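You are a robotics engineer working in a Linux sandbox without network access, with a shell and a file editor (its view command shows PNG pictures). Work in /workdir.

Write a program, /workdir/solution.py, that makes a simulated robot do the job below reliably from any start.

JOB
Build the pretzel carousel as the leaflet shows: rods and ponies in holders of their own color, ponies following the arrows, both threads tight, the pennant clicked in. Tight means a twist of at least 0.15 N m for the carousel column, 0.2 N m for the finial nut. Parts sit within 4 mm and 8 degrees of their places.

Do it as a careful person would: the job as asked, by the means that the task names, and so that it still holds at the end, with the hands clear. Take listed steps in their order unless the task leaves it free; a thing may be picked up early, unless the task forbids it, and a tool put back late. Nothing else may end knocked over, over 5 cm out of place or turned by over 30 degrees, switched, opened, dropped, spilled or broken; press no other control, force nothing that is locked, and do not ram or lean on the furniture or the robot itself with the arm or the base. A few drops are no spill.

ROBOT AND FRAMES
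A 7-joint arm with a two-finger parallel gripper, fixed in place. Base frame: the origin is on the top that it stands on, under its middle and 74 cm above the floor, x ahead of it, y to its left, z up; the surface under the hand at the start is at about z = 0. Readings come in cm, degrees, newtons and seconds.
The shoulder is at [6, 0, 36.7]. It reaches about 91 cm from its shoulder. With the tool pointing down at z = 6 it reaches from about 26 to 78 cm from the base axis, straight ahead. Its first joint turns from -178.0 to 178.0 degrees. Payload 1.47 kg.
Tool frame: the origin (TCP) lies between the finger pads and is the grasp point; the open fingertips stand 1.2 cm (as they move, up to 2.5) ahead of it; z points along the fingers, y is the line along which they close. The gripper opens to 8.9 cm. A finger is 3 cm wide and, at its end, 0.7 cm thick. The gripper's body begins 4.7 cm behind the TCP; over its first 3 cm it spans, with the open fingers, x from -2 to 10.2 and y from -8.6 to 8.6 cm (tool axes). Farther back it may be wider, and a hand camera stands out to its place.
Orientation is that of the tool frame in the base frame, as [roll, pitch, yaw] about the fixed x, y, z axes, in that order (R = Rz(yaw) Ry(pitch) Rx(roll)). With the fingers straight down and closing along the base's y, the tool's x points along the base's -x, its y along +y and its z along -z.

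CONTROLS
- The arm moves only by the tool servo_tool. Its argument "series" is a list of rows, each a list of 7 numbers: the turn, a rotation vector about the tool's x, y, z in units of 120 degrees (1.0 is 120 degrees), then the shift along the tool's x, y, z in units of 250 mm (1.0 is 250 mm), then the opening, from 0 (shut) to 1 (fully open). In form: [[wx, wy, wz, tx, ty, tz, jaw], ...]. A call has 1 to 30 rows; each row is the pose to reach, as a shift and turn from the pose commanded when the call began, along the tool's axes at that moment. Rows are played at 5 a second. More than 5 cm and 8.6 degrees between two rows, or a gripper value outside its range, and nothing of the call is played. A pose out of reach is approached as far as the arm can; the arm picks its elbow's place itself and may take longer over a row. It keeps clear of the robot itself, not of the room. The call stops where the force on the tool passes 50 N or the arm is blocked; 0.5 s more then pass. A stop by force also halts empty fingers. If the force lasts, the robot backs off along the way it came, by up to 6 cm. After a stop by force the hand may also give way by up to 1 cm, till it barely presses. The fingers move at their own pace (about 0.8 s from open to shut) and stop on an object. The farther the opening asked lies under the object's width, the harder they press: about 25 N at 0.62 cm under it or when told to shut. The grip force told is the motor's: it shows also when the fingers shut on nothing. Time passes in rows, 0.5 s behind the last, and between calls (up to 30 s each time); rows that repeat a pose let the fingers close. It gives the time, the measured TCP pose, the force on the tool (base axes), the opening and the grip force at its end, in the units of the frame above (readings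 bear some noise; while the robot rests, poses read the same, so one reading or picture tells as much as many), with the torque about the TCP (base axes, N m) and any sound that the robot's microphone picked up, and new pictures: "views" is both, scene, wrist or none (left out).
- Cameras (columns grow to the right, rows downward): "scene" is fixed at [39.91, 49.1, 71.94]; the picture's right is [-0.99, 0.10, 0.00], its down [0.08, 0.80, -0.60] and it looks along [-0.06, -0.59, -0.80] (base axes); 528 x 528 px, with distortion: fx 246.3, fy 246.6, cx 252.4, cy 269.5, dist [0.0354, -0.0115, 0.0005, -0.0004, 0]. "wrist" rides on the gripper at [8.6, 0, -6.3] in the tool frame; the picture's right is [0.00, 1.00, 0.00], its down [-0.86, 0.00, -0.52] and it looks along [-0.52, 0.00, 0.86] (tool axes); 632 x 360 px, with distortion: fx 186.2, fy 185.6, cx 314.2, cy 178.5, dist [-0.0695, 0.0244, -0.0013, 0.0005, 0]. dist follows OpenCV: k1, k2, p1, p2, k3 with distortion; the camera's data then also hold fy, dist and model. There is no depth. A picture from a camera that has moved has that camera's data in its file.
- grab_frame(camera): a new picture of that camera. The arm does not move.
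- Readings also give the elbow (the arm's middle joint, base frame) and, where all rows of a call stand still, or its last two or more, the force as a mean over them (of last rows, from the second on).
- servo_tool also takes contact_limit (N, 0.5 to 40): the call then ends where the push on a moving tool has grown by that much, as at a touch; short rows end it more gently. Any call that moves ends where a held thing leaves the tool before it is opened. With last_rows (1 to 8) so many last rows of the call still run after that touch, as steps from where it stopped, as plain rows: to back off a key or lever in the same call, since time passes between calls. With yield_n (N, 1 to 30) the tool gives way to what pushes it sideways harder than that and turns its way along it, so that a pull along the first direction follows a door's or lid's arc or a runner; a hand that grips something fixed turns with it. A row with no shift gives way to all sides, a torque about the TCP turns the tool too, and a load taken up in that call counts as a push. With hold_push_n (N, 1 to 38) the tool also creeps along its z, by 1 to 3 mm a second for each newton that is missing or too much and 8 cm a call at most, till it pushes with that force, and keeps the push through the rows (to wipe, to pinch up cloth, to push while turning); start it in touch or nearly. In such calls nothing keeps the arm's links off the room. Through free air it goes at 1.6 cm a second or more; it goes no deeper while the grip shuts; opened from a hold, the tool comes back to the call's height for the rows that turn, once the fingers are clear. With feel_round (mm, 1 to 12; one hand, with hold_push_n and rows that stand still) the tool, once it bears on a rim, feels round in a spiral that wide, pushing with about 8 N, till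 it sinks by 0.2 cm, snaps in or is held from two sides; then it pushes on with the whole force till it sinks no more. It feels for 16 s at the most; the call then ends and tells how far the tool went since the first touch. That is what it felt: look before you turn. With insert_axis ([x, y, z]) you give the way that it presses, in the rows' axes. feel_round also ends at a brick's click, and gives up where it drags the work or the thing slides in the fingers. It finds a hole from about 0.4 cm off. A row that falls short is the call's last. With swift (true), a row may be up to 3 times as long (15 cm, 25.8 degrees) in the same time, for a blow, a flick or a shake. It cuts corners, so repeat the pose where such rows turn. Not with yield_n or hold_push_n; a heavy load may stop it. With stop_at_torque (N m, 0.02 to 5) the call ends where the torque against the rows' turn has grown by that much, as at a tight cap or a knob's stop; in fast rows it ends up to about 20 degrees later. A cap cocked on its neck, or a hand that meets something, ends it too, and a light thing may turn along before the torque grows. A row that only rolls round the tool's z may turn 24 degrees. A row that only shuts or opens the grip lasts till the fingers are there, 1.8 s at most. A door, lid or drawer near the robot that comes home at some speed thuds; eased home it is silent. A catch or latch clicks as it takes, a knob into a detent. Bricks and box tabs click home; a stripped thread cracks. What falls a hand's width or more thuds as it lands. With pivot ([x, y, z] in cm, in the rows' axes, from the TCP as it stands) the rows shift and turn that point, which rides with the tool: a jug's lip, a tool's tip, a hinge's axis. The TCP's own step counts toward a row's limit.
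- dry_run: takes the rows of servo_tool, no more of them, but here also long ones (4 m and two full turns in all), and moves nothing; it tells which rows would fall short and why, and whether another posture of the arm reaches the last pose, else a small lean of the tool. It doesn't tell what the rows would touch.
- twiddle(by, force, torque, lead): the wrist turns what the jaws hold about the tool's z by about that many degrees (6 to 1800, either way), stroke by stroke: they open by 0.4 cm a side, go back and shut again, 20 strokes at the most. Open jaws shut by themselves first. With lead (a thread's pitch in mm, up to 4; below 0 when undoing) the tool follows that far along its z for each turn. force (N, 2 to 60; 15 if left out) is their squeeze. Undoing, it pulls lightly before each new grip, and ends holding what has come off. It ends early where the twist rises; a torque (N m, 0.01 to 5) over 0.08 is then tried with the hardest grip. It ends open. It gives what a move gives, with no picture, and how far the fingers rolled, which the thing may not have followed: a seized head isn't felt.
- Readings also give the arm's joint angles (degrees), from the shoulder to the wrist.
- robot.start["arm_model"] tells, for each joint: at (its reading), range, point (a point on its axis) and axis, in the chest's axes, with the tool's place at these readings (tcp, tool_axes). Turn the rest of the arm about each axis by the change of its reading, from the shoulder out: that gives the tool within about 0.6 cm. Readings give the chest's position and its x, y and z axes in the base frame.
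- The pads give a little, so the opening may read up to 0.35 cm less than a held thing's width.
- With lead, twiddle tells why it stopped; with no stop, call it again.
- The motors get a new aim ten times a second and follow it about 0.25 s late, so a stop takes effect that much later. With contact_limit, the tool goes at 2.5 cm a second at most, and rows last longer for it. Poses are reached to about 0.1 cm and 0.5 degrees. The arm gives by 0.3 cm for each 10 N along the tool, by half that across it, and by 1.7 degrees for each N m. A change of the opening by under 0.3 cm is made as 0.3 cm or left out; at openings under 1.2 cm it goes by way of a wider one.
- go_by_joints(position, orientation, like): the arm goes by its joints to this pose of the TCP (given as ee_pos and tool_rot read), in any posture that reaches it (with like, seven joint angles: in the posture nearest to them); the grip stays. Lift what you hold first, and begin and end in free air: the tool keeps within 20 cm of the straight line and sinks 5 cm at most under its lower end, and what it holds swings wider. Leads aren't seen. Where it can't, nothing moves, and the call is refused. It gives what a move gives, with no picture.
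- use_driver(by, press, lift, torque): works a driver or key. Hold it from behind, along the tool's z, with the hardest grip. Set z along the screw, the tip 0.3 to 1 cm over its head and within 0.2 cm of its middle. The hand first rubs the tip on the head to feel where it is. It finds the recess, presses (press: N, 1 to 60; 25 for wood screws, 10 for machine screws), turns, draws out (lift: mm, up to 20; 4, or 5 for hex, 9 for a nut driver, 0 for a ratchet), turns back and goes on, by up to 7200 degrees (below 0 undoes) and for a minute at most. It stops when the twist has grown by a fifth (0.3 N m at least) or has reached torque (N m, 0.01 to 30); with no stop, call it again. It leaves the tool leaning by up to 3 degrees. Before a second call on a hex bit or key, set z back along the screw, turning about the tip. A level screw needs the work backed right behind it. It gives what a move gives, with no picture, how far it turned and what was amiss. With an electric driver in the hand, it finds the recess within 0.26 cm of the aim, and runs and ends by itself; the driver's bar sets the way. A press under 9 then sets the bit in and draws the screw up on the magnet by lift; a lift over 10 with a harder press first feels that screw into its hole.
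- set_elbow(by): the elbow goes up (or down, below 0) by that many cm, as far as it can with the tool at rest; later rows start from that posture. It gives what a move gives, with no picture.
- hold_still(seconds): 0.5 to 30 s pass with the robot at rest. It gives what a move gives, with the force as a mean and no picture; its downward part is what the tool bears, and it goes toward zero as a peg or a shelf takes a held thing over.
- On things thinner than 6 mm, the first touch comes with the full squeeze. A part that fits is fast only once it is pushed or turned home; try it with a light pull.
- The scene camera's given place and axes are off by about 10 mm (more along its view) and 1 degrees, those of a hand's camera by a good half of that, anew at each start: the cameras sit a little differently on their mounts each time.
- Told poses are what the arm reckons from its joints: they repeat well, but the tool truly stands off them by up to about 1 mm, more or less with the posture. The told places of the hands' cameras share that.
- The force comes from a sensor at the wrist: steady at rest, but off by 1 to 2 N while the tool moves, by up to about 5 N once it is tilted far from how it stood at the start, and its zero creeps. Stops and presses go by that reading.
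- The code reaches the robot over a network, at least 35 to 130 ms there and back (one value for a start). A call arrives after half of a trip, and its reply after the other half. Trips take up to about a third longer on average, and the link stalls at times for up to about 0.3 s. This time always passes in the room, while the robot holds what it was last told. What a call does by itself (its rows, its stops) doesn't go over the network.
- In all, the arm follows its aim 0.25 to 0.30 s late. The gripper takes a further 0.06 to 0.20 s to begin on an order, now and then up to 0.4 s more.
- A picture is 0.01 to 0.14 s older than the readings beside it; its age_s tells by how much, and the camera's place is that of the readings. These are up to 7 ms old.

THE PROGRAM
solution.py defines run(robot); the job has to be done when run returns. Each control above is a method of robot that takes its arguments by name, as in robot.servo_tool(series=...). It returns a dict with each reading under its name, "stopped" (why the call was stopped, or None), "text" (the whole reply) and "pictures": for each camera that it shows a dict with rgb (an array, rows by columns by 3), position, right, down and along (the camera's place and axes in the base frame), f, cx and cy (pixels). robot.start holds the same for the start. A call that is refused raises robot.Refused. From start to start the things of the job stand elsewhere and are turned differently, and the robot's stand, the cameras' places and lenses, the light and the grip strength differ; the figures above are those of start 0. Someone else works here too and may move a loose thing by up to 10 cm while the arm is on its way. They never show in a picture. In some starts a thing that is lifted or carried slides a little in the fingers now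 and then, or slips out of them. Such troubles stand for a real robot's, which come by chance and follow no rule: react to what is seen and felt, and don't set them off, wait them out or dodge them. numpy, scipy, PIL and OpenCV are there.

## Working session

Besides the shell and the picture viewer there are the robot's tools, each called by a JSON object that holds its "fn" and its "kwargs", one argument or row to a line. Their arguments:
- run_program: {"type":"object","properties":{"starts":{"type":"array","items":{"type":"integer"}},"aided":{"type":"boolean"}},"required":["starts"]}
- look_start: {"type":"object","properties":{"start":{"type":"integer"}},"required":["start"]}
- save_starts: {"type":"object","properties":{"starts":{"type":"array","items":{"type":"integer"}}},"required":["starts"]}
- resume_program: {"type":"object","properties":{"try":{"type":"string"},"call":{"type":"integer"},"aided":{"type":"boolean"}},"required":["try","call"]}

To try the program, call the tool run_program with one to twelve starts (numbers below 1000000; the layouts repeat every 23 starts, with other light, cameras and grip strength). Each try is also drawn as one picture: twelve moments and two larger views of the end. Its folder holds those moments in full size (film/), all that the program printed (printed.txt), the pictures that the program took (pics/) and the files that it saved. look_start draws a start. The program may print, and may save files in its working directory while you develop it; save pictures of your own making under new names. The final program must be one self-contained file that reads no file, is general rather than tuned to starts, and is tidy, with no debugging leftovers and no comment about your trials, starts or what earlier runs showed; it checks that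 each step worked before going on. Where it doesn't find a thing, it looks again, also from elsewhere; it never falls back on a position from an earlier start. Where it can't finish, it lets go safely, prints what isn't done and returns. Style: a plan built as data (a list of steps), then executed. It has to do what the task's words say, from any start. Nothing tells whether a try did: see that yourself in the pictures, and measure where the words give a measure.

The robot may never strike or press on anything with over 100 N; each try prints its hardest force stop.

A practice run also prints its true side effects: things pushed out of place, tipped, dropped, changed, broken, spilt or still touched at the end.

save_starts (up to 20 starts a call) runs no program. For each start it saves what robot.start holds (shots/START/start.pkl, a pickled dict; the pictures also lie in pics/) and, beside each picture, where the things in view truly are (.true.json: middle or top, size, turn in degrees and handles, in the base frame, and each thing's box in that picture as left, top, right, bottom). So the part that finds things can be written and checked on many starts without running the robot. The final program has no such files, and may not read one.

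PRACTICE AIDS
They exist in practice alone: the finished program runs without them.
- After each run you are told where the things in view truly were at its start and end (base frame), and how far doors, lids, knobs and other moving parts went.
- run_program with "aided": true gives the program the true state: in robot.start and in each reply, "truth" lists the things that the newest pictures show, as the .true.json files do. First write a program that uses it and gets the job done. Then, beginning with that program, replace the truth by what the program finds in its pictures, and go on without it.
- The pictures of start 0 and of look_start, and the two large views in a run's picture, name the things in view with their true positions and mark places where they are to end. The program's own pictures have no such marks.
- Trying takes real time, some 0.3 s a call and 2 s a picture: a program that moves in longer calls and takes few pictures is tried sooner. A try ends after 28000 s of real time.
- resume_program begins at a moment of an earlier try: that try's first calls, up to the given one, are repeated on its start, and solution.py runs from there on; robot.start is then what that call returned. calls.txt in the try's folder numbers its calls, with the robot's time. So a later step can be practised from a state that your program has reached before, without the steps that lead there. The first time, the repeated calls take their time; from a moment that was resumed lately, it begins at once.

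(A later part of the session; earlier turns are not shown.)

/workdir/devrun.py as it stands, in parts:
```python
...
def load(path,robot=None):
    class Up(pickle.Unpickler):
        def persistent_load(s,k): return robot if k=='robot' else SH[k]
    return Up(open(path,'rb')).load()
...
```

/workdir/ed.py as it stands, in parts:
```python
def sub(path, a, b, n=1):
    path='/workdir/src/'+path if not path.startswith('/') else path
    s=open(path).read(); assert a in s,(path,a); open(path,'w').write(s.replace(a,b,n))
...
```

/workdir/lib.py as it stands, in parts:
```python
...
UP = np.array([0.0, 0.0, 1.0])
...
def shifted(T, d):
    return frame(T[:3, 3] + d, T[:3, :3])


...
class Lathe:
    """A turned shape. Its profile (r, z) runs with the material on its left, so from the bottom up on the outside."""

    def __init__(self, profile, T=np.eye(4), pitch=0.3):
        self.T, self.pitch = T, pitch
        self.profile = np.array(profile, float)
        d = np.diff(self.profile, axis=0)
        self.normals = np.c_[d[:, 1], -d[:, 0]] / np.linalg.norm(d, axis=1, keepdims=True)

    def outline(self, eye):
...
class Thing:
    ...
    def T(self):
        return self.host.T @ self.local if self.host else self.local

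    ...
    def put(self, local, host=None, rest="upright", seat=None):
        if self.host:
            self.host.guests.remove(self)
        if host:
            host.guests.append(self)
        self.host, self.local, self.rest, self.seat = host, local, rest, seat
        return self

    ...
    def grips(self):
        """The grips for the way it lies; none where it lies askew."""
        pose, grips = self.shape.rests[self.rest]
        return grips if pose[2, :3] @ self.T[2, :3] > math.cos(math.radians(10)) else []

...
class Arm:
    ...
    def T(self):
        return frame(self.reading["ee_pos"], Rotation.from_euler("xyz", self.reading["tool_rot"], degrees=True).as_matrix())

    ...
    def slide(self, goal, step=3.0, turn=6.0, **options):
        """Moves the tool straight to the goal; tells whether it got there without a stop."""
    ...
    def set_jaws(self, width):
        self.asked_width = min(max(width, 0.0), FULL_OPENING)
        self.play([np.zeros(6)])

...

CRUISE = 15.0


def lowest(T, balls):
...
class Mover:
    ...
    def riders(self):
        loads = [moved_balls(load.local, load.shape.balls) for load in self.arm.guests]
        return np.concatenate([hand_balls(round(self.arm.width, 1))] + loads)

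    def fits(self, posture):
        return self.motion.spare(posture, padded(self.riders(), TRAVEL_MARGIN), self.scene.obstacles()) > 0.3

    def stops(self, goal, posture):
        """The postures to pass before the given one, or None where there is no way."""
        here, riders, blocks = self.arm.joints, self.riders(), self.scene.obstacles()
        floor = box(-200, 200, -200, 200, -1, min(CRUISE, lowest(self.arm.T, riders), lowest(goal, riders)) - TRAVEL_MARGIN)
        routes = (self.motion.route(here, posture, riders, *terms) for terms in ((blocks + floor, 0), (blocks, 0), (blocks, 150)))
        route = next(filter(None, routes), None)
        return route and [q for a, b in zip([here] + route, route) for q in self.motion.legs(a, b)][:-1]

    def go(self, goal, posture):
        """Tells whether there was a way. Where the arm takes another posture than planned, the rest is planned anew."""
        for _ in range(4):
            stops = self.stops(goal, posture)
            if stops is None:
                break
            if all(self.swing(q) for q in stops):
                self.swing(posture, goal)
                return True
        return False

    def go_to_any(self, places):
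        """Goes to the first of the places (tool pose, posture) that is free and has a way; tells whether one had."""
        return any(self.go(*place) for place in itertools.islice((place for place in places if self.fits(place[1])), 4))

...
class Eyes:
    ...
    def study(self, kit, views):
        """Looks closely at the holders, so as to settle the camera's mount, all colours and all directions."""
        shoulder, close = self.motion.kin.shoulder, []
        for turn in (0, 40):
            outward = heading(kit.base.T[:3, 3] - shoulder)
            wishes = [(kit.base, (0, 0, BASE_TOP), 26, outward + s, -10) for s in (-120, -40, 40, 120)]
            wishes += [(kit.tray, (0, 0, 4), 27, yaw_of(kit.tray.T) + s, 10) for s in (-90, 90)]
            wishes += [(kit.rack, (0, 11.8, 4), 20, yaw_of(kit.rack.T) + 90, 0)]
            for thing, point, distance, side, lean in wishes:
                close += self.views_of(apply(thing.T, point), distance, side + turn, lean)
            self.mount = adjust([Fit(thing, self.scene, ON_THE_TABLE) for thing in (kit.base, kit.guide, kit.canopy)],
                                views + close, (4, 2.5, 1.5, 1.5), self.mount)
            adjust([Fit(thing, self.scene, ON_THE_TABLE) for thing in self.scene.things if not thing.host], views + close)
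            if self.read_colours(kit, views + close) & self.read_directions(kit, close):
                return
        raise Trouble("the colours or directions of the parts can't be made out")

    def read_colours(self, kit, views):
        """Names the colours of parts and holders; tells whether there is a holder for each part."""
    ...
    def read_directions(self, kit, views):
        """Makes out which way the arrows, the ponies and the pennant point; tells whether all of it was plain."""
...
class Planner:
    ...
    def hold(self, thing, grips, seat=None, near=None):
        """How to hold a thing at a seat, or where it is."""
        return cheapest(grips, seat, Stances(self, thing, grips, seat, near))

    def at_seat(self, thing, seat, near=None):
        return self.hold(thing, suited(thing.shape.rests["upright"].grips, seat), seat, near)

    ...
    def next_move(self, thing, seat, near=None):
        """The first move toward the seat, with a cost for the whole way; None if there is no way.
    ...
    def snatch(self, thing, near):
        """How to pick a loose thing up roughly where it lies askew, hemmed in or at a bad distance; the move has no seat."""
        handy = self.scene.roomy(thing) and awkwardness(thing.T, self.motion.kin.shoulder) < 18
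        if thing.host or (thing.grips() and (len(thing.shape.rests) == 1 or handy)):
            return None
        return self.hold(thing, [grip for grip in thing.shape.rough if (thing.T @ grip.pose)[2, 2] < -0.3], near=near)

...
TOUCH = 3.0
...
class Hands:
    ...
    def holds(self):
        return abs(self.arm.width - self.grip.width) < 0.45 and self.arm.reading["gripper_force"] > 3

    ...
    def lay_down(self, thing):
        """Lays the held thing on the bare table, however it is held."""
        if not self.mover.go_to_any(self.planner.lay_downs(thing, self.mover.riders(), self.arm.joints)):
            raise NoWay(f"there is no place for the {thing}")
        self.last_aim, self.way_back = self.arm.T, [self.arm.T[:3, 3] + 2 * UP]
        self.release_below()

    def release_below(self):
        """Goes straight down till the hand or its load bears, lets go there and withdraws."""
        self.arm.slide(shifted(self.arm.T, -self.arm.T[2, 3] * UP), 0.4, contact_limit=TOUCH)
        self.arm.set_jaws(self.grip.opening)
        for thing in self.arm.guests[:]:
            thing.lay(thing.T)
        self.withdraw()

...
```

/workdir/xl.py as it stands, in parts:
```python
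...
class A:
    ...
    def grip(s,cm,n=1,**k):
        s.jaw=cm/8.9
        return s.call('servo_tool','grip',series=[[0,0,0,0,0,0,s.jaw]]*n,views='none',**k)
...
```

```bash
cd /workdir && cat src/g_fit.py src/h_search.py src/e_table.py; cat t_pen.py; grep -n "STAND" src/*.py | head
```

```text
# ---------------------------------------------------------------- things and where they sit

# A place for a thing: 'turns' are the yaws that fit as well, 'lift' is how far above it the thing is free,
# 'depth' how far it goes in below the last rim that could hold it up, 'spins' whether the hand turns round there,
# 'guide' a loose plate that it passes on the way in.
Seat = collections.namedtuple("Seat", "host pose turns lift depth spins rest guide",
                              defaults=(ROUND, 1.0, 1.2, False, "upright", None))


class Thing:
    """Something on the table. Its pose is kept relative to its host, so it follows whatever it stands in.
    It is 'fast' once it is screwed or clicked to its host."""

    def __init__(self, name, shape, colour=None, berths=()):
        self.name, self.shape, self.colour, self.berths = name, shape, colour, berths
        self.host, self.local, self.seat, self.guests, self.marks = None, np.eye(4), None, [], []
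        self.rest, self.fast = next(iter(shape.rests)), False

    def __str__(self):
        return f"{self.colour} {self.name}" if self.colour else self.name

    @property
    def T(self):
        return self.host.T @ self.local if self.host else self.local

    @property
    def held(self):
        return self.host.held if isinstance(self.host, Thing) else self.host is not None

    def put(self, local, host=None, rest="upright", seat=None):
        if self.host:
            self.host.guests.remove(self)
        if host:
            host.guests.append(self)
        self.host, self.local, self.rest, self.seat = host, local, rest, seat
        return self

    def settle(self, seat, turn=0.0):
        return self.put(seat.pose @ flat(0, 0, turn), seat.host, seat.rest, seat)

    def lay(self, T, seats=()):
        """Takes a pose in which the thing was seen: in one of the seats, or else loose and named by its nearest rest."""
        for seat in seats:
            D = inv(seat_pose(seat)) @ T
            if norm(D[:2, 3]) < 0.45 and -1 < D[2, 3] < 0.45 and D[2, 2] > math.cos(math.radians(10)):
                aligned = seat.turns is ROUND or any(abs(wrap(yaw_of(D) - turn)) < 6 for turn in seat.turns)
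                return self.put(inv(seat.host.T) @ T, seat.host, seat.rest, seat if aligned else seat._replace())
        spun = [T @ flat(0, 0, turn) for turn in (range(360) if self.shape.turns is ROUND else (0,))]
        rests = self.shape.rests
        name, T = max(itertools.product(rests, spun), key=lambda way: rests[way[0]].pose[2, :3] @ way[1][2, :3])
        on_top = T[2, 3] > rests[name].pose[2, 3] + 0.3
        return self.put(T, None, name, Seat(None, T, lift=3.0) if on_top else None)

    def grips(self):
        """The grips for the way it lies; none where it lies askew."""
        pose, grips = self.shape.rests[self.rest]
        return grips if pose[2, :3] @ self.T[2, :3] > math.cos(math.radians(10)) else []

    def painted(self, spots):
        """Coloured spots of its shape as (colour, points in the base frame)."""
        return [(self.colour if colour == "own" else colour, apply(self.T, P)) for colour, P in spots]

    def root(self):
        return self.host.root() if isinstance(self.host, Thing) else self

    def family(self):
        return [self] + [member for guest in self.guests for member in guest.family()]

    def blocks(self):
        return self.shape.blocks.moved(self.T)


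def bulk(things):
    return sum((thing.blocks() for thing in things), Blocks())


@contextlib.contextmanager
def in_thought(things):
    """Lets things be moved in the scene, and puts them back afterwards."""
    before = [(thing.local, thing.host, thing.rest, thing.seat) for thing in things]
    try:
        yield
    finally:
        for thing, state in zip(things, before):
            thing.put(*state)


def seat_pose(seat, turn=0.0):
    return (seat.host.T if seat.host else np.eye(4)) @ seat.pose @ flat(0, 0, turn)


class Scene:
    """The table and the things on it, as last seen."""

    def __init__(self, table):
        self.table, self.things, self.explored = table, [], False

    def others(self, things=()):
        return [thing for thing in self.things if thing not in things and not thing.held]

    def vacant(self, seats, thing):
        """Those of the seats that are free for a thing."""
        return [seat for seat in seats if not any(norm((other.T - seat_pose(seat))[:3, 3]) < 1
                                                  for other in self.others([thing, seat.host]))]

    def roomy(self, thing):
        """Whether a thing lies well away from all else."""
        return (self.table.room + bulk(self.others(thing.family()))).gap(moved_balls(thing.T, thing.shape.balls)) > 5

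    def obstacles(self, without=()):
        return self.table.room + self.table.top + (bulk(self.others(without)) if self.explored else self.table.unexplored)

    def spots(self, thing, shoulder, rest="upright", apart=8):
        """Seats on the bare table: first those that are roomy, well off its edges and at a handy distance from the arm."""
        P = apply(self.table.T, grid(*(np.arange(-h, h, 2.0) for h in self.table.half)).reshape(-1, 3))
        balls = moved_balls(thing.shape.rests[rest].pose, thing.shape.balls)
        middle = (balls.min(axis=0) + balls.max(axis=0))[:2] / 2
        size = (np.linalg.norm(balls[:, :2] - middle, axis=1) + balls[:, 3]).max()
        blocks = self.table.room + bulk(self.others(thing.family()))
        foot, waist, head = (blocks.nearest(P + z * UP) for z in (1, 8, 20))
        foot, verge = np.minimum(foot, waist) - size, self.table.inset(P) - size
        cost = (((np.linalg.norm((P - shoulder)[:, :2], axis=1) - 44) / 12) ** 2 + 4 * np.maximum(0, 1 - head / 26)
                + 1.5 * np.maximum(0, 1 - foot / 8) + 4 * np.maximum(0, 1 - verge / 22)
                + np.linalg.norm(P - thing.T[:3, 3], axis=1) / 50)
        cost[(foot < 1.5) | (verge < 3)] = np.inf
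        while np.isfinite(cost.min()):
            p = P[np.argmin(cost)]
            cost[np.linalg.norm(P - p, axis=1) < apart] = np.inf
            if rest == "upright":
                yield Seat(None, flat(*p[:2], yaw_of(thing.T)))
                continue
            for yaw in heading(p - shoulder) + np.array([70, -70]):
                yield Seat(None, flat(*p[:2], yaw) @ flat(*-middle) @ thing.shape.rests[rest].pose, (0,), rest=rest)


# ---------------------------------------------------------------- fitting outlines to pictures

def seen_outline(things, view, hiders):
    """Points on the things' outlines that the view should show, their pixels and the outline's normals there."""
    rows = []
    for thing in things:
        for solid in thing.shape.solids:
            W = thing.T @ solid.T
            r = solid.outline(apply(inv(W), view.eye))
            rows.append(np.c_[apply(W, r[:, :3]), r[:, 3:6] @ W[:3, :3].T, r[:, 6:] @ W[:3, :3].T])
    rows = np.concatenate(rows)
    rows = rows[view.inside(view.project(rows[:, :3]), 5)]
    for blocks, grow in ((bulk(things), -0.06), (hiders, 0.1), (view.gripper if things[0].held else view.hand, 0.15)):
        rows = rows[~blocks.hides(view.eye, rows[:, :3], grow)]
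    P, along = rows[:, :3], rows[:, 3:6] / np.linalg.norm(rows[:, 3:6], axis=1, keepdims=True)
    uv = view.project(P)
    tangent = view.project(P + 0.01 * along) - uv
    normal = tangent[:, ::-1] * (-1, 1) / (np.linalg.norm(tangent, axis=1, keepdims=True) + 1e-12)
    outward = ((view.project(P + 0.01 * rows[:, 6:]) - uv) * normal).sum(axis=1, keepdims=True)
    return P, uv, normal * np.sign(outward)


def edge_offsets(view, uv, normal, radius):
    """Pixels along each normal to the nearest clear edge, or nan. A wide search heeds only where the table begins."""
    steps = np.arange(-radius - 1, radius + 1.01, 0.25)
    line = sample(view.likeness("table") if radius > 6 else view.smooth, uv[:, None] + normal[:, None] * steps[:, None])
    change, steps = line[:, 8:] - line[:, :-8], steps[4:-4]
    contrast = 50 * change if radius > 6 else np.linalg.norm(change, axis=2)
    peaks = np.zeros(contrast.shape, bool)
    peaks[:, 2:-2] = (contrast[:, 2:-2] >= contrast[:, 1:-3]) & (contrast[:, 2:-2] > contrast[:, 3:-1])
    k = np.clip(np.argmax(peaks * contrast * np.exp(-0.5 * (steps / radius) ** 2), axis=1), 2, len(steps) - 3)
    i = np.arange(len(k))
    a, b, c = contrast[i, k - 2], contrast[i, k], contrast[i, k + 2]
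    offset = steps[k] + 0.5 * np.clip(0.5 * (a - c) / np.minimum(a - 2 * b + c, -1e-6), -1, 1)
    return np.where(peaks[i, k] & (b > 14), offset, np.nan)


class Fit:
    """A thing whose pose is to be fitted: 'spread' tells how far it may be off along and about the axes of the frame
    'about', and 'focus' is a point near which the outline counts most."""

    def __init__(self, thing, scene, spread, about=None, focus=None):
        self.thing, self.spread, self.focus = thing, np.maximum(spread, 1e-4), focus
        self.members = [member for member in thing.family() if norm((member.T - thing.T)[:2, 3]) < 0.5]
        self.hiders = STAND + bulk(scene.others(self.members))
        self.about, self.before = frame(thing.T[:3, 3]) if about is None else about, thing.T
        self.count, self.match = 0, 0.0

    def weights(self, P):
        return np.ones(len(P)) if self.focus is None else 0.3 + 3 * np.exp(-((P - self.focus) ** 2).sum(axis=1) / 12)

    def set(self, x):
        T = self.about @ twist(x) @ inv(self.about) @ self.before
        self.thing.local = inv(self.thing.host.T) @ T if self.thing.host else T


def slopes(T, P, pull):
    """Change of the pixel offsets with a shift (cm) and a turn (degrees) in the frame T."""
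    pull = pull @ T[:3, :3]
    return np.c_[pull, np.cross(apply(inv(T), P), pull) * math.pi / 180]


def adjust(fits, views, radii=(5, 3, 2, 1.5), mount=None):
    """Moves the things till their outlines lie on the pictures' edges; with 'mount' also the camera on its bracket."""
    spread = np.concatenate([fit.spread for fit in fits] + [np.full(6, 1e-4 if mount is None else 0.7)])
    x = np.zeros(len(spread))
    for radius in radii:
        A, b, heed, owner = [], [], [], []
        for (k, fit), view in itertools.product(enumerate(fits), views):
            P, uv, normal = seen_outline(fit.members, view, fit.hiders)
            pull = np.stack([((view.project(P + 0.01 * e) - uv) * normal).sum(axis=1) * 100 for e in np.eye(3)], axis=1)
            J = np.zeros((len(P), len(x)))
            J[:, 6 * k:6 * k + 6], J[:, -6:] = slopes(fit.about @ twist(x[6 * k:6 * k + 6]), P, pull), -slopes(view.T, P, pull)
            A.append(J)
            b.append(edge_offsets(view, uv, normal, radius))
            heed.append(fit.weights(P))
            owner.append(np.full(len(P), k))
        A, b, heed, owner = map(np.concatenate, (A, b, heed, owner))
        found, b, step = np.isfinite(b), np.nan_to_num(b), np.zeros(len(x))
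        for scale in np.maximum(0.35, 0.6 * radius * 0.7 ** np.arange(10)):
            weight = 2 * heed * found / (1 + ((b - A @ step) / scale / 1.5) ** 2) ** 2
            step = np.linalg.solve((A.T * weight) @ A + np.diag(spread ** -2), (A.T * weight) @ b - x / spread ** 2)
        close = found & (np.abs(b - A @ step) < 0.8)
        x += step
        for k, fit in enumerate(fits):
            fit.set(x[6 * k:6 * k + 6])
            fit.count = int((owner == k).sum())
            fit.match = close[owner == k].sum() / max(fit.count, 1)
        for view in views if mount is not None else ():
            view.T = view.told @ mount @ twist(x[-6:])
    return None if mount is None else mount @ twist(x[-6:])


# ---------------------------------------------------------------- finding things by their colours

CELL = 0.5
BORDER = 70


def colour_spots(things):
    """The things' coloured points that show from above, in groups of one colour (base frame)."""
    spots = collections.defaultdict(list)
    for thing in things:
        cover = bulk(other for other in things if other is not thing)
        for k, (colour, P) in enumerate(thing.painted(thing.shape.spots + thing.marks)):
            shown = ~cover.hides(thing.T[:3, 3] + 500 * UP, P + 0.3 * UP)
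            if shown.any() and not (colour == "green" and thing.host):
                spots[colour, thing.name, k].append(P[shown])
    return [(key[0], np.concatenate(P)) for key, P in spots.items()]


def tones_at(P, views, hiders):
    """The tones of those points that the views show."""
    seen = []
    for view in views:
        uv = view.project(P)
        seen.append(sample(view.tone, uv[view.inside(uv) & ~(hiders + view.hand).hides(view.eye, P, 0.1)]))
    return np.concatenate(seen)


def agreement(colour, P, views, hiders):
    """Mean likeness of points to a colour; the less the views show of them, the nearer to a half."""
    likeness = likenesses(tones_at(P, views, hiders))[colour]
    return (likeness.sum() + 0.25) / (len(likeness) + 0.5)


def clear_of(hiders, view):
    """A picture that is 1 where the view shows neither the hand nor the hiders."""
    rows, columns = view.rgb.shape[:2]
    rays = view.rays(grid(np.arange(2, columns, 4), np.arange(2, rows, 4))[..., :2])
    ends = view.eye + rays * (view.eye[2] / np.maximum(-rays[:, 2:], 0.2))
    hidden = (view.hand + hiders).hides(view.eye, ends, 0.4).reshape(-1, len(range(2, rows, 4))).T
    return cv2.resize(1 - hidden.astype(np.float32), (columns, rows))


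def tumbled_poses(thing, views, others, places):
    """Poses, any way up and at any of the places, that bring the thing's coloured points onto their colours.
    Other things may hide it, and those of its own colour must not be taken for it."""
    alike, rng = bulk(other for other in others if other.colour == thing.colour), np.random.default_rng(0)
    masks = [(clear_of(alike, view), 0.25 * (1 - clear_of(STAND + bulk(others), view))) for view in views]
    middle = np.concatenate([P for _, P in thing.shape.body]).mean(axis=0)
    groups = [(P - middle, [np.maximum(shown * view.likeness(colour), doubt) for view, (shown, doubt) in zip(views, masks)])
              for (colour, _), (_, P) in zip(thing.painted(thing.shape.body), thing.shape.body)]

    def agreeing(P, pictures):
        pixels = (view.project(P) for view in views)
        seen = [np.where(view.inside(uv), sample(picture, uv), 0.25).mean(axis=-1)
                for view, picture, uv in zip(views, pictures, pixels)]
        return np.log(0.1 + np.array(seen)).mean(axis=0)

    def score(p, turns):
        spread = [p[:, None] + P @ turns.as_matrix().transpose(0, 2, 1) for P, _ in groups]
        return sum(len(P[0]) * (agreeing(P, pictures) + np.minimum(0, P[..., 2].min(axis=1)))
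                   for P, (_, pictures) in zip(spread, groups))

    seeds = places[np.argsort(-agreeing(places[:, None], groups[0][1]))[:60]]
    p, turns = rng.choice(seeds, 12000) + rng.normal(0, 0.7, (12000, 3)), Rotation.from_quat(rng.normal(size=(12000, 4)))
    best = np.argsort(-score(p, turns))[:120]
    for scale in (0.5, 0.35, 0.25, 0.15, 0.1):
        best = np.repeat(best, 30)
        jolt = rng.normal(0, scale, (len(best), 6)) * (np.arange(len(best)) % 30 > 0)[:, None]
        p, turns = p[best] + jolt[:, :3], Rotation.from_rotvec(0.5 * jolt[:, 3:]) * turns[best]
        scores = score(p, turns)
        best = np.arange(0, len(p), 30) + scores.reshape(-1, 30).argmax(axis=1)
    poses, body = [], np.concatenate([P for _, P in thing.shape.body])
    for k in best[np.argsort(-scores[best])]:
        T = frame(p[k], turns[int(k)].as_matrix()) @ frame(-middle)
        if all(np.abs(apply(T, body) - apply(other, body)).max() > 1 for other in poses):
            poses.append(T)
    return poses[:10]


class Chart:
    """What several views show over the table, as layers of colour at any height."""

    def __init__(self, table, views, hiders):
        self.table, self.views = table, views
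        self.places = apply(table.T, grid(*(np.arange(-h, h, CELL) for h in table.half)))
        self.layers = {("inside", 0): np.pad(np.ones(self.places.shape[:2], np.float32), BORDER)}
        self.clear = [clear_of(hiders, view) for view in views]

    def layer(self, colour, z):
        if (colour, z) not in self.layers:
            total, weight = 0.02, 0.1
            for view, clear in zip(self.views, self.clear):
                uv = view.project(self.places + z * UP)
                shown = view.inside(uv) * sample(clear, uv)
                total, weight = total + shown * sample(view.likeness(colour), uv), weight + shown
            self.layers[colour, z] = np.pad((total / weight).astype(np.float32), BORDER, constant_values=0.2)
        return self.layers[colour, z]

    def scores(self, spots, yaw):
        """How well the spots, turned by yaw, fit with their origin at each place on the table."""
        rows, columns = self.places.shape[:2]
        score = 1.0
        for colour, P, floor in spots:
            total = np.zeros((rows, columns), np.float32)
            for (i, j, _), z in zip(np.round(P @ rot("z", yaw).T / CELL).astype(int) + BORDER, np.round(P[:, 2] * 2) / 2):
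                total += self.layer(colour, z)[i:i + rows, j:j + columns]
            score = score * (floor + (1.03 - floor) * total / len(P))
        return score ** (1 / len(spots))

    def search(self, thing, rest, taken, near=(0, 0, 0), reach=np.inf):
        """The best (score, pose) for a thing that lies that way off the taken blocks, and any rival turned about."""
        before, thing.local = thing.local, thing.shape.rests[rest].pose
        spots, blocks = [(colour, P, 0.03) for colour, P in colour_spots(thing.family())], thing.blocks()
        thing.local = before
        around = grid(np.arange(-23, 23, 0.4), np.arange(-23, 23, 0.4)).reshape(-1, 3)
        around = around[np.abs(np.minimum(blocks.nearest(around + 0.4 * UP), blocks.nearest(around + 1.2 * UP)) - 1.2) < 0.2]
        spots.append(("table", around[np.argsort(np.arctan2(around[:, 1], around[:, 0]))][::max(1, len(around) // 28)], 0.28))
        allowed = taken.nearest(self.places.reshape(-1, 3) + 0.8 * UP).reshape(self.places.shape[:2]) > 0.3
        allowed &= np.linalg.norm((self.places - near)[..., :2], axis=-1) < reach
        period = 360 if rest != "upright" or thing.marks or thing.guests else 360 / len(thing.shape.turns)
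        count = math.ceil(math.radians(period) * max(np.abs(P[:, :2]).max() for _, P, _ in spots) / 0.8)
        found = []
        for yaw in np.arange(count) * period / count:
            score = self.scores(spots, yaw) * allowed
            k = np.unravel_index(np.argmax(score), score.shape)
            found.append((score[k], flat(*self.places[k][:2], yaw_of(self.table.T) + yaw) @ thing.shape.rests[rest].pose))
        found.sort(key=first, reverse=True)
        rivals = [result for result in found if result[0] > 0.75 * found[0][0] and turn_between(result[1], found[0][1]) > 100]
        return found[:1] + rivals[:1]


# ---------------------------------------------------------------- the table and the room

TALLEST = 28.0


def grid(xs, ys, z=0.0):
    return np.stack(np.meshgrid(xs, ys, [z], indexing="ij"), axis=-1)[:, :, 0]


class Table:
    """The teal top as a rectangle, x along its length. Its ends count as walls, its far side as a full bench."""

    def __init__(self, views):
        cells = grid(np.arange(-130.0, 131), np.arange(-130.0, 131))
        teal, seen = np.zeros((2,) + cells.shape[:2], np.uint8)
        for view in views:
            uv = view.project(cells)
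            shown = view.inside(uv) & (np.linalg.norm(cells - view.eye, axis=-1) < 3 * view.eye[2])
            teal |= shown & is_teal(sample(tones(cv2.GaussianBlur(view.smooth, (0, 0), 1.0)), uv))
            seen |= shown
        count, labels, stats, _ = cv2.connectedComponentsWithStats(cv2.morphologyEx(teal, cv2.MORPH_OPEN, None))
        if count < 2 or stats[1:, 4].max() < 1500:
            raise Trouble("the table top is not in view")
        main = 1 + np.argmax(stats[1:, 4])
        away = cv2.distanceTransform((labels != main).astype(np.uint8), cv2.DIST_L2, 3)
        top = np.isin(labels, [k for k in range(1, count) if stats[k, 4] > 60 and away[labels == k].min() < 25])
        rim = top & (cv2.erode(top.astype(np.uint8), None) == 0)
        true_edge = cv2.erode(seen, None, iterations=2)[rim] > 0

        def support(yaw):
            q = (cells[rim] @ rot("z", yaw))[:, :2]
            return np.exp(-(np.minimum(q - q.min(axis=0), q.max(axis=0) - q).min(axis=1)[true_edge] / 2) ** 2).sum()

        yaw = max(np.arange(0, 90, 0.5), key=support)
        extent = np.ptp(cells[rim] @ rot("z", yaw), axis=0)
        yaw += 90 * (extent[1] > extent[0])
        q = cells[rim] @ rot("z", yaw)
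        self.T = frame(rot("z", yaw) @ (q.min(axis=0) + q.max(axis=0)) / 2, rot("z", yaw))
        self.half = np.ptp(q, axis=0)[:2] / 2
        x, y = self.half
        self.top = box(-x, x, -y, y, -10, 0, self.T)
        self.unexplored = box(-x, x, -y, y, 0, TALLEST, self.T)
        far = -np.sign(inv(self.T)[1, 3])
        self.room = STAND + box(-x, x, far * y, far * (y + 80), -10, TALLEST, self.T)
        for s in (-1, 1):
            self.room += box(s * (x - 2), s * (x + 80), -200, 200, -10, 200, self.T)

    def inset(self, P):
        """How far points lie inside the table's edges."""
        return (self.half - np.abs(apply(inv(self.T), P)[..., :2])).min(axis=-1)


import glob,re,sys,numpy as np,ast
for f in sorted(glob.glob('runs/%s*/log.txt'%sys.argv[1])):
    s=open(f).read()
    if 'done: screw on the finial' not in s: continue
    L=s.split('done: screw on the finial')[-1].split('\n'); out=''; lz=None; goal=None
    for i,l in enumerate(L):
        m=re.search(r' t [\d.]+ (\[.*?\]) (\[.*?\]) F (\[.*?\]).* w ([\d.]+)',l)
        if l.startswith('##') and 'end' not in l and 'done' not in l: out+=' |'+l[24:50]+'|'
        if 'heard' in l: out+=' CLICK(%.2f F%.0f)'%(lz-(goal or 0),F) if 'click' in l or 'snap' in l else ' thud'
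        if 'since the first' in l: out+=' feel'+re.search(r'touch: (\[.*?\])',l)[1].replace(' ','')
        if not m: continue
        z=ast.literal_eval(m[1])[2]; F=ast.literal_eval(m[3])[2]
        if "3.0}" in l: goal=lz-1.8; out+=' lean%.0f touch %.2f'%(ast.literal_eval(m[2])[1],z-goal)+('@rack' if z<15 else '')
        if float(m[4])==0 and 'go_by' in l: out+=' push'
        lz=z
    print(f[5:-8].replace('_start',':'),out[:150])
src/d_body.py:17:STAND = (box(-14.2, 14.2, -13.4, 22.0, 7.0, 10.1) + cylinder(11.0, 0, 8) + cylinder(6.4, 10, 12, flat(6, 0))
src/e_table.py:44:        self.room = STAND + box(-x, x, far * y, far * (y + 80), -10, TALLEST, self.T)
src/g_fit.py:180:        self.hiders = STAND + bulk(scene.others(self.members))
src/h_search.py:47:    masks = [(clear_of(alike, view), 0.25 * (1 - clear_of(STAND + bulk(others), view))) for view in views]
src/l_eyes.py:51:        hiders = STAND + bulk(thing for thing in self.scene.others() if thing.shape is LEAFLET)
src/l_eyes.py:68:        return Chart(self.scene.table, views, STAND + bulk(t for t in self.scene.others() if t.shape is LEAFLET))
src/l_eyes.py:222:            hiders = STAND + bulk(self.scene.others([thing]))
src/l_eyes.py:234:        lightness = [tones_at(np.concatenate([apply(kit.base.T @ T @ turn, ARROW_BARBS) for T in ARROWS]), views, STAND)[:, 2]
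src/l_eyes.py:239:            hiders = STAND + bulk(self.scene.others([pony]))
src/l_eyes.py:244:        hiders = STAND + bulk(self.scene.others([pennant, kit.rack]))
```

```bash
cd /workdir && cat src/d_body.py; grep -n "force\b\|stopped\|##" runs/050_start1019/log.txt | head -40
```

```text
# ---------------------------------------------------------------- the robot's body

FULL_OPENING = 8.9
CAMERA_PLACE = np.array([8.6, 0.0, -6.3])
CAMERA_LOOK = np.array([-0.5155, 0.0, 0.8569])

# Tubes round the links with all joints at zero: link, one end, other end, radius.
ARM_TUBES = [(0, (6, -1.5, 37), (6, 0, 28), 5.6),
             (1, (6, 8.5, 37), (6, 8.5, 49), 5.2), (1, (6, 8.5, 49), (6, -1.5, 49), 5.2),
             (2, (6, 0, 55), (11.3, 0, 66), 5.0), (2, (11.3, 3, 66), (11.3, -3, 66), 5.0),
             (3, (11.3, -6.5, 66), (3.5, -6.5, 75), 4.6), (3, (3.5, -6.5, 75), (3.5, 2.5, 75), 4.8),
             (4, (3.5, 0, 81), (3.5, -0.5, 87), 4.8), (4, (3.5, -2.5, 90.5), (3.5, -4.3, 94), 4.2),
             (4, (3.5, -4.5, 97), (3.5, -4.5, 100.3), 4.4), (4, (3.5, -1, 100.3), (3.5, 2.5, 100.3), 4.4),
             (5, (-0.7, 2, 100.3), (-4.1, 1, 100.3), 4.4), (5, (-4.1, 0, 104.5), (-4.1, 0, 108), 4.2)]

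# The robot's stand: plate, pedestal, the arm's foot and the camera pole.
STAND = (box(-14.2, 14.2, -13.4, 22.0, 7.0, 10.1) + cylinder(11.0, 0, 8) + cylinder(6.4, 10, 12, flat(6, 0))
         + cylinder(5.2, 12, 26, flat(6, 0)) + box(-5, 2, -3.5, 3.5, 10, 18) + cylinder(4.0, 10, 200, flat(-10, 19)))


def tip_reach(width):
    """How far the fingertips stand ahead of the TCP at this opening."""
    return math.sqrt(5.5 ** 2 - (width / 2 - 0.9) ** 2) - 2.99


def string(a, b, radius, pitch):
    """Balls from a to b."""
    a, b = np.asarray(a, float), np.asarray(b, float)
    P = np.linspace(a, b, max(2, math.ceil(norm(b - a) / pitch) + 1))
    return np.c_[P, np.full(len(P), radius)]


def moved_balls(T, balls):
    return np.c_[apply(T, balls[:, :3]), balls[:, 3]]


def knuckle(width):
    """Where a finger is hinged, and the elbow of the link that carries it (y, z in the tool frame)."""
    hinge = np.array([width / 2 + 2.6, tip_reach(width) - 6.1])
    root = np.array([3.5, -9.1])
    along = (hinge - root) / 5.5
    return hinge, root + 4.5 * along + 2.15 * np.array([along[1], -along[0]]), root


@functools.lru_cache(maxsize=None)
def finger_balls(width):
    tip, inner = tip_reach(width), width / 2
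    balls = [string((x, inner + 0.35, tip - 0.35), (x, inner + 0.35, tip - 3.6), 0.35, 0.6)
             for x in (-1.15, -0.4, 0.4, 1.15)]
    balls += [string((x, inner + 0.85, tip - 1.5), (x, inner + 1.1, tip - 3.8), 0.55, 0.7) for x in (-0.6, 0.6)]
    balls = np.concatenate(balls)
    return np.r_[balls, balls * (1, -1, 1, 1)]


@functools.lru_cache(maxsize=None)
def palm_balls(width):
    """The gripper without its finger pads, with the camera."""
    hinge, elbow, root = knuckle(width)
    balls = [string((0, *hinge), (0, *elbow), 0.85, 0.9), string((0, *elbow), (0, *root), 0.85, 0.9)]
    for x in (-0.65, 0.65):
        balls += [string((x, width / 2 + 1.3, hinge[1] + 1.8), (x, *hinge), 0.8, 0.9),
                  string((x, width / 2 + 1.1, hinge[1] + 1.5), (x, 2.0, -7.0), 0.7, 1.0)]
    balls += [string((x, 0.5, -5.6), (x, 4.3, -5.6), 0.95, 1.0) for x in (-1.35, 0, 1.35)]
    balls += [string((x, 0.8, z), (x, y, z), r, 1.6) for side in (-1, 1)
              for x, y, z, r in ((0.9 * side, 3.7, -7.4, 1.7), (1.0 * side, 3.2, -10, 2.2), (1.0 * side, 2.2, -13, 2.8))]
    balls += [string((-4.4, y, -9.3), (-4.4, y, -11.5), 1.5, 1.1) for y in (0.7, 2.0)]
    balls = np.concatenate(balls)
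    camera = np.r_[[[9.5, 0, -8.2, 2.5]], string((8, 0, -9.6), (3.5, 0, -13.2), 1.0, 1.2)]
    return np.r_[balls, balls * (1, -1, 1, 1), camera]


def hand_blocks(width):
    """What of the gripper stands in its own camera's picture (tool frame)."""
    tip = tip_reach(width)
    hinge, elbow, _ = knuckle(width)
    blocks = box(-2.4, 2.4, -5.4, 5.4, -15, -4.6)
    for s in (-1, 1):
        blocks += box(-1.5, 1.5, s * width / 2, s * (width / 2 + 0.8), tip - 1.2, tip)
        blocks += box(-1.5, 1.5, s * width / 2, s * (width / 2 + 1.5), tip - 4.0, tip - 0.9)
        blocks += box(-1.5, 1.5, s * min(width / 2, 1.2), s * (elbow[0] + 0.8), -9, hinge[1] + 1.4)
        blocks += box(-1.5, 1.5, s * width / 2, s * (hinge[0] + 0.4), hinge[1], tip - 3.6)
    return blocks


ARM_BALLS = np.concatenate([string(a, b, r, 3.5) for _, a, b, r in ARM_TUBES])
ARM_LINKS = np.concatenate([[link] * len(string(a, b, r, 3.5)) for link, a, b, r in ARM_TUBES])


def arm_centres(links):
    """Centres of the balls round the arm, given the link motions of one posture or of many."""
    L = links[..., ARM_LINKS, :, :]
    return (L[..., :3, :3] @ ARM_BALLS[:, :3, None])[..., 0] + L[..., :3, 3]


42:## prepared [51s]
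62:    ['stopped in row 6: TOUCH']
94:    ['stopped in row 9: TOUCH']
98:    ['fingers rolled: 414.0', 'strokes: 5', 'stopped: the twist at the wrist rose to the torque asked for']
119:## done: screw on the column [256s]
145:    ['stopped in row 25: TOUCH']
147:    ['stopped in row 23: TOUCH']
153:## done: seat the canopy [303s]
178:    ['stopped in row 7: TOUCH']
215:    ['stopped in row 7: TOUCH']
221:    ['fingers rolled: 83.0', 'strokes: 3', 'stopped: the twist at the wrist rose to the torque asked for']
238:## done: screw on the finial nut [639s]
251:## DROP pennant [ 33.  -18.5  13.3]
258:## click in the pennant: the pennant is not where it was [664s]
290:    ['stopped in row 14: TOUCH']
292:    ['stopped in row 1: the force on the tool passed its limit at 50 N (the readings are from after the stop)']
311:## click in the pennant: the pennant is not where it was [757s]
337:## click in the pennant: the pennant is not where it was [788s]
372:    ['stopped in row 9: TOUCH']
414:## done: click in the pennant [884s]
416:## end real 885s cpu 61s mem 353
```

```bash
cd /workdir && for s in 1016 1022 1031; do echo == $s; grep -n "##\|locate" runs/050_start$s/log.txt | cut -c1-200 | tail -22 | head -14; done; cat lg.py; cat ed.py
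```

```text
== 1016
304:   locate pennant 3 conv 0.68 tilt 91 
316:   locate pennant 6 conv 0.70 tilt 88 
329:## click in the pennant: the pennant is not where it was [773s]
340:   locate pennant 3 conv 0.71 tilt 88 
341:## click in the pennant: no grip serves for the pennant [793s]
348:   locate pennant 3 conv 0.72 tilt 84 
349:## click in the pennant: no grip serves for the pennant [810s]
356:   locate pennant 3 conv 0.74 tilt 85 
357:## click in the pennant: no grip serves for the pennant [828s]
364:   locate pennant 3 conv 0.68 tilt 76 
374:   locate pennant 6 conv 0.75 tilt 83 
375:## click in the pennant: no grip serves for the pennant [867s]
384:   locate pennant 3 conv 0.74 tilt 84 
385:## click in the pennant: no grip serves for the pennant [889s]
== 1022
294:## click in the pennant: no grip serves for the pennant [715s]
302:   locate pennant 3 conv 0.84 tilt 90 
303:## click in the pennant: no grip serves for the pennant [736s]
311:   locate pennant 3 conv 0.86 tilt 90 
312:## click in the pennant: no grip serves for the pennant [757s]
320:   locate pennant 3 conv 0.87 tilt 90 
321:## click in the pennant: no grip serves for the pennant [777s]
329:   locate pennant 3 conv 0.89 tilt 90 
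330:## click in the pennant: no grip serves for the pennant [798s]
338:   locate pennant 3 conv 0.85 tilt 90 
339:## click in the pennant: no grip serves for the pennant [819s]
347:   locate pennant 3 conv 0.89 tilt 90 
348:## click in the pennant: no grip serves for the pennant [841s]
356:   locate pennant 3 conv 0.82 tilt 90 
== 1031
41:## prepared [53s]
72:   locate column 3 conv 0.71 tilt 0 | at [11.1, 41.1, 8.6] err [-0.07 -0.01 -0.05] tilt 0
120:## done: screw on the column [267s]
157:## done: seat the canopy [317s]
206:## done: screw on the finial nut [595s]
207:## click in the pennant: no grip serves for the pennant [598s]
208:## click in the pennant: no grip serves for the pennant [601s]
209:## click in the pennant: no grip serves for the pennant [605s]
210:## click in the pennant: no grip serves for the pennant [608s]
211:## click in the pennant: no grip serves for the pennant [611s]
212:## click in the pennant: no grip serves for the pennant [616s]
213:## click in the pennant: no grip serves for the pennant [620s]
214:## click in the pennant: no grip serves for the pennant [624s]
215:## click in the pennant: no grip serves for the pennant [627s]
import sys,re,glob
d=sorted(glob.glob('/workdir/runs/%s_start%s'%tuple(sys.argv[1].split(':'))))[0]
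L=open(d+'/log.txt').read().split('\n'); a=int(sys.argv[2]); b=int(sys.argv[3]); on=False
for l in L:
    m=re.match(r'(\d+) ',l)
    if m: on=a<=int(m.group(1))<=b
    if on:
        l=re.sub(r"\{'contact_limit': ([\d.]+)\}",r'c\1',l); l=re.sub(r' t [\d.]+','',l); l=l.replace(', ',',').replace('servo ','')
        if 'v' not in sys.argv[4:]: l=re.sub(r' T \[.*?\]','',l)
        if 'q' not in sys.argv[4:]: l=re.sub(r' q \[.*?\]| dq3 -?0','',l)
        if 'mean force' in l: l=re.sub(r"'mean force: \[.*?\]',?",'',l)
        if l.strip() not in('','[]'): print(re.sub(' +',' ',l)[:230])
def sub(path, a, b, n=1):
    path='/workdir/src/'+path if not path.startswith('/') else path
    s=open(path).read(); assert a in s,(path,a); open(path,'w').write(s.replace(a,b,n))
def between(path, a, b, new):
    path='/workdir/src/'+path
    s=open(path).read(); i=s.index(a); j=s.index(b,i) if b else len(s); open(path,'w').write(s[:i]+new+s[j:])
```

```bash
cd /workdir && sed -n 272,296p runs/050_start1019/log.txt | cut -c1-220; ls runs/050_start1022/job*.pkl runs/050_start1031/job*.pkl runs/050_start1016/job*.pkl | tr '\n' ' '
```

```text
201 go_by  dq 1 t 600.5 [36.55, -18.92, 12.62] [179.9, -14.9, 140.1] F [0.3, -0.3, -0.2] T [0.07, 0.05, 0.0] w 2.21 q [-11, 42, -31, 105, -155, -56, -16]
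202 pic p050
   locate pennant 6 conv 0.83 tilt 113 
203 servo  n1 d0.00 dq3 -0 t 610.5 [36.55, -18.93, 12.62] [179.9, -14.9, 140.0] F [0.2, -0.4, -0.1] T [0.08, 0.02, 0.0] w 4.87 q [-11, 42, -31, 105, -155, -56, -16]
204 go_by  dq 2 t 613.0 [47.52, -26.66, 27.24] [150.5, 26.6, 80.3] F [-0.2, 0.0, 0.1] T [0.03, -0.02, 0.03] w 4.87 q [-19, -4, -19, 143, -72, 8, -56]
205 go_by  dq 2 t 615.5 [36.81, -17.54, 19.72] [-161.2, -4.9, 43.8] F [0.0, -0.4, 0.0] T [0.06, 0.0, 0.0] w 4.87 q [-30, 3, -4, 135, 10, 60, -85]
206 pic p051
   fit pennant  n91 m0.96 [-0.02 -0.03 -0.  ] [-0.   0.  -0.3] 
207 servo {'contact_limit': 7.0} n6 d12.70 dq3 2 t 621.4 [36.75, -17.67, 6.98] [-161.2, -5.2, 43.2] F [0.0, -0.4, 0.1] T [0.07, -0.01, -0.01] w 4.87 q [-31, 22, -2, 136, 16, 40, -91]
208 pic p052
   fit pennant  n83 m0.80 [-0.15 -0.12 -0.03] [-0.   0.  -0.3] 
209 servo {'contact_limit': 7.0} n2 d0.53 dq3 0 t 622.4 [36.63, -17.79, 6.53] [-161.3, -5.2, 43.3] F [0.2, -0.3, -0.1] T [0.07, 0.03, 0.01] w 4.87 q [-31, 23, -2, 136, 16, 39, -92]
210 servo {'contact_limit': 4.0} n9 d3.00 dq3 1 t 624.8 [36.65, -17.75, 3.49] [-161.2, -5.2, 43.2] F [0.1, -0.3, -0.1] T [0.06, 0.02, 0.01] w 4.87 q [-32, 29, -1, 135, 17, 35, -93]
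211 servo  n1 d0.00 dq3 0 t 626.5 [36.67, -17.77, 3.51] [-161.3, -5.2, 43.2] F [0.2, -0.3, 0.2] T [0.06, 0.01, 0.02] w 3.91 q [-32, 28, -1, 135, 17, 35, -93]
212 servo  n4 d3.00 dq3 -1 t 627.8 [36.6, -17.74, 6.44] [-161.2, -5.2, 43.2] F [0.0, -0.4, -0.3] T [0.08, 0.01, 0.0] w 3.91 q [-32, 23, -2, 136, 16, 39, -92]
213 servo  n13 d13.20 dq3 -2 t 631.0 [36.73, -17.58, 19.71] [-161.2, -5.3, 43.3] F [0.2, -0.4, -0.2] T [0.08, 0.03, 0.0] w 3.91 q [-31, 3, -4, 135, 10, 60, -86]
214 go_by  dq 1 t 633.5 [42.56, -24.05, 7.57] [179.9, -30.2, 30.3] F [0.0, -0.3, 0.1] T [0.04, 0.0, 0.03] w 3.91 q [-42, 25, 1, 135, 73, 29, -138]
215 servo {'contact_limit': 3.0} n20 d7.55 dq3 2 t 636.8 [42.61, -24.25, 3.32] [179.7, -30.2, 30.4] F [-3.9, 1.6, 19.7] T [0.04, 0.01, -0.05] w 0.31 q [-43, 33, 3, 131, 80, 27, -147]
    ['stopped in row 14: TOUCH']
216 servo  n1 d0.00 dq3 0 t 637.9 [42.44, -23.99, 2.96] [-180.0, -30.1, 30.2] F [-0.3, -0.4, 0.4] T [0.04, -0.03, 0.02] w 3.0 q [-43, 33, 3, 131, 80, 27, -147]
    ['stopped in row 1: the force on the tool passed its limit at 50 N (the readings are from after the stop)']
217 servo  n7 d6.61 dq3 -3 t 639.9 [42.57, -24.09, 9.56] [180.0, -30.2, 30.3] F [-0.1, 0.0, 0.2] T [0.01, 0.0, 0.0] w 4.87 q [-41, 21, 0, 136, 69, 31, -134]
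218 go_by  dq 11 t 645.8 [37.4, -26.69, 17.92] [179.7, 0.0, -159.9] F [-0.2, -0.2, -0.2] T [0.04, -0.01, 0.0] w 4.87 q [-30, 4, -11, 140, 1, 37, 118]
219 pic p053
220 go_by  dq 1 t 649.1 [47.3, -28.5, 17.97] [179.8, -0.1, -40.0] F [0.1, -0.2, 0.0] T [0.05, 0.01, 0.0] w 4.87 q [-33, 18, -1, 120, 0, 42, 5]
runs/050_start1016/job0028.pkl runs/050_start1016/job0091.pkl runs/050_start1016/job0104.pkl runs/050_start1016/job0127.pkl runs/050_start1016/job0155.pkl runs/050_start1016/job0185.pkl runs/050_start1016/job0204.pkl runs/050_start1016/job0222.pkl runs/050_start1016/job0242.pkl runs/050_start1016/job0262.pkl runs/050_start1016/job0268.pkl runs/050_start1016/job0274.pkl runs/050_start1016/job0289.pkl runs/050_start1016/job0297.pkl runs/050_start1016/job0303.pkl runs/050_start1016/job0309.pkl runs/050_start1022/job0027.pkl runs/050_start1022/job0090.pkl runs/050_start1022/job0102.pkl runs/050_start1022/job0129.pkl runs/050_start1022/job0168.pkl runs/050_start1022/job0196.pkl runs/050_start1022/job0205.pkl runs/050_start1022/job0212.pkl runs/050_start1022/job0219.pkl runs/050_start1022/job0226.pkl runs/050_start1022/job0233.pkl runs/050_start1022/job0240.pkl runs/050_start1022/job0247.pkl runs/050_start1022/job0254.pkl runs/050_start1022/job0261.pkl runs/050_start1022/job0268.pkl runs/050_start1031/job0027.pkl runs/050_start1031/job0092.pkl runs/050_start1031/job0116.pkl runs/050_start1031/job0148.pkl 
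```

```bash
cd /workdir && python3 - <<'E'
from ed import sub
sub('k_mover.py','''    def stops(self, goal, posture):
        """The postures to pass before the given one, or None where there is no way."""''','''    def stops(self, goal, posture, escapes):
        """The postures to pass before the given one, or None where there is no way."""''')
sub('k_mover.py','''        routes = (self.motion.route(here, posture, riders, *terms) for terms in ((blocks + floor, 0), (blocks, 0), (blocks, 150)))
        route = next(filter(None, routes), None)''','''        attempts = [(blocks + floor, 0), (blocks, 0)] + [(blocks, escapes)] * bool(escapes)
        route = next(filter(None, (self.motion.route(here, posture, riders, *terms) for terms in attempts)), None)''')
sub('k_mover.py','''    def go(self, goal, posture):''','''    def go(self, goal, posture, escapes=ESCAPES):''')
sub('k_mover.py','''self.stops(goal, posture)''','''self.stops(goal, posture, escapes)''')
sub('k_mover.py','''    def go_to_any(self, places):''','''    def go_to_any(self, places, escapes=0):''')
sub('k_mover.py','''        return any(self.go(*place) for place in itertools.islice((place for place in places if self.fits(place[1])), 4))''','''        free = (place for place in places if self.fits(place[1]))
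        return any(self.go(*place, escapes) for place in itertools.islice(free, 4))''')
sub('k_mover.py','''CRUISE = 15.0
''','''CRUISE = 15.0
ESCAPES = 150
''')
sub('n_hands.py','''self.mover.riders(), self.arm.joints)):''','''self.mover.riders(), self.arm.joints), ESCAPES):''')
sub('n_hands.py','''0.4, contact_limit=TOUCH)
        self.arm.set_jaws(self.grip.opening)
        for thing in self.arm.guests[:]:''','''0.4, contact_limit=TOUCH)
        self.arm.slide(shifted(self.arm.T, (0.15 if self.holds() else 1.5) * UP))
        self.arm.set_jaws(self.grip.opening)
        for thing in self.arm.guests[:]:''')
sub('l_eyes.py','''            if self.read_colours(kit, views + close) & self.read_directions(kit, close):''','''            if close and self.read_colours(kit, views + close) & self.read_directions(kit, close):''')
E
sh mk.sh; cp lib.py solution.py; (python3 t_edge.py 0 > e0.txt 2>&1 &) ; cat > t_pn.py <<'E'
import sys,glob,time; sys.path.insert(0,'/workdir')
import devrun
from lib import *
for f in sys.argv[1:]:
    j=devrun.load(f); k=j.kit; p=k.pennant; st=[s for s in j.plan if s.thing is p][0]
    print(f,p.rest,p.T[:3,3].round(1),len(p.grips()),'base',k.base.T[:2,3].round(1))
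    for rods in (1,0):
        if not rods:
            for r in k.rods: j.scene.things.remove(r); r.put(r.T)
        for c in (1,.5):
            j.motion.caution=c
            f_=lambda m: m and round(float(m.cost),1)
            print(' rods',rods,'c',c,'hold',f_(j.planner.hold(p,p.grips())),'seat',f_(j.planner.at_seat(p,st.seat)),'move',f_(j.planner.next_move(p,st.seat)),'snatch',f_(j.planner.snatch(p,None)),
              'lying grips at seat',f_(j.planner.hold(p,p.shape.rests['on its left'].grips,st.seat)),'at socket',f_(j.planner.hold(p,p.shape.rests['on its left'].grips,p.berths[0])))
E
python3 t_pn.py runs/050_start1022/job0268.pkl runs/050_start1016/job0309.pkl runs/050_start1031/job0148.pkl
```

```text
runs/050_start1022/job0268.pkl on its right [42.5 13.5  0.3] 14 base [40.7 25.7]
 rods 1 c 1 hold None seat 0.0 move None snatch None lying grips at seat 0.7 at socket 1.5
 rods 1 c 0.5 hold None seat 0.0 move None snatch None lying grips at seat 0.7 at socket 1.5
 rods 0 c 1 hold None seat 0.0 move None snatch None lying grips at seat 0.7 at socket 1.5
 rods 0 c 0.5 hold None seat 0.0 move None snatch None lying grips at seat 0.7 at socket 1.5
runs/050_start1016/job0309.pkl on its right [ 20.1 -17.9   1.3] 14 base [ 35.2 -26.1]
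 rods 1 c 1 hold None seat 0.0 move None snatch None lying grips at seat 0.8 at socket 2.2
 rods 1 c 0.5 hold None seat 0.0 move None snatch None lying grips at seat 0.8 at socket 2.2
 rods 0 c 1 hold None seat 0.0 move None snatch None lying grips at seat 0.8 at socket 2.2
 rods 0 c 0.5 hold None seat 0.0 move None snatch None lying grips at seat 0.8 at socket 2.2
runs/050_start1031/job0148.pkl upright [16.7 22.   1.3] 198 base [32.4 35.5]
 rods 1 c 1 hold None seat 0.0 move None snatch None lying grips at seat 0.8 at socket 2.2
 rods 1 c 0.5 hold None seat 0.0 move None snatch None lying grips at seat 0.8 at socket 2.2
 rods 0 c 1 hold 8.5 seat 0.0 move 8.5 snatch None lying grips at seat 0.8 at socket 2.2
 rods 0 c 0.5 hold 8.5 seat 0.0 move 8.5 snatch None lying grips at seat 0.8 at socket 2.2
```

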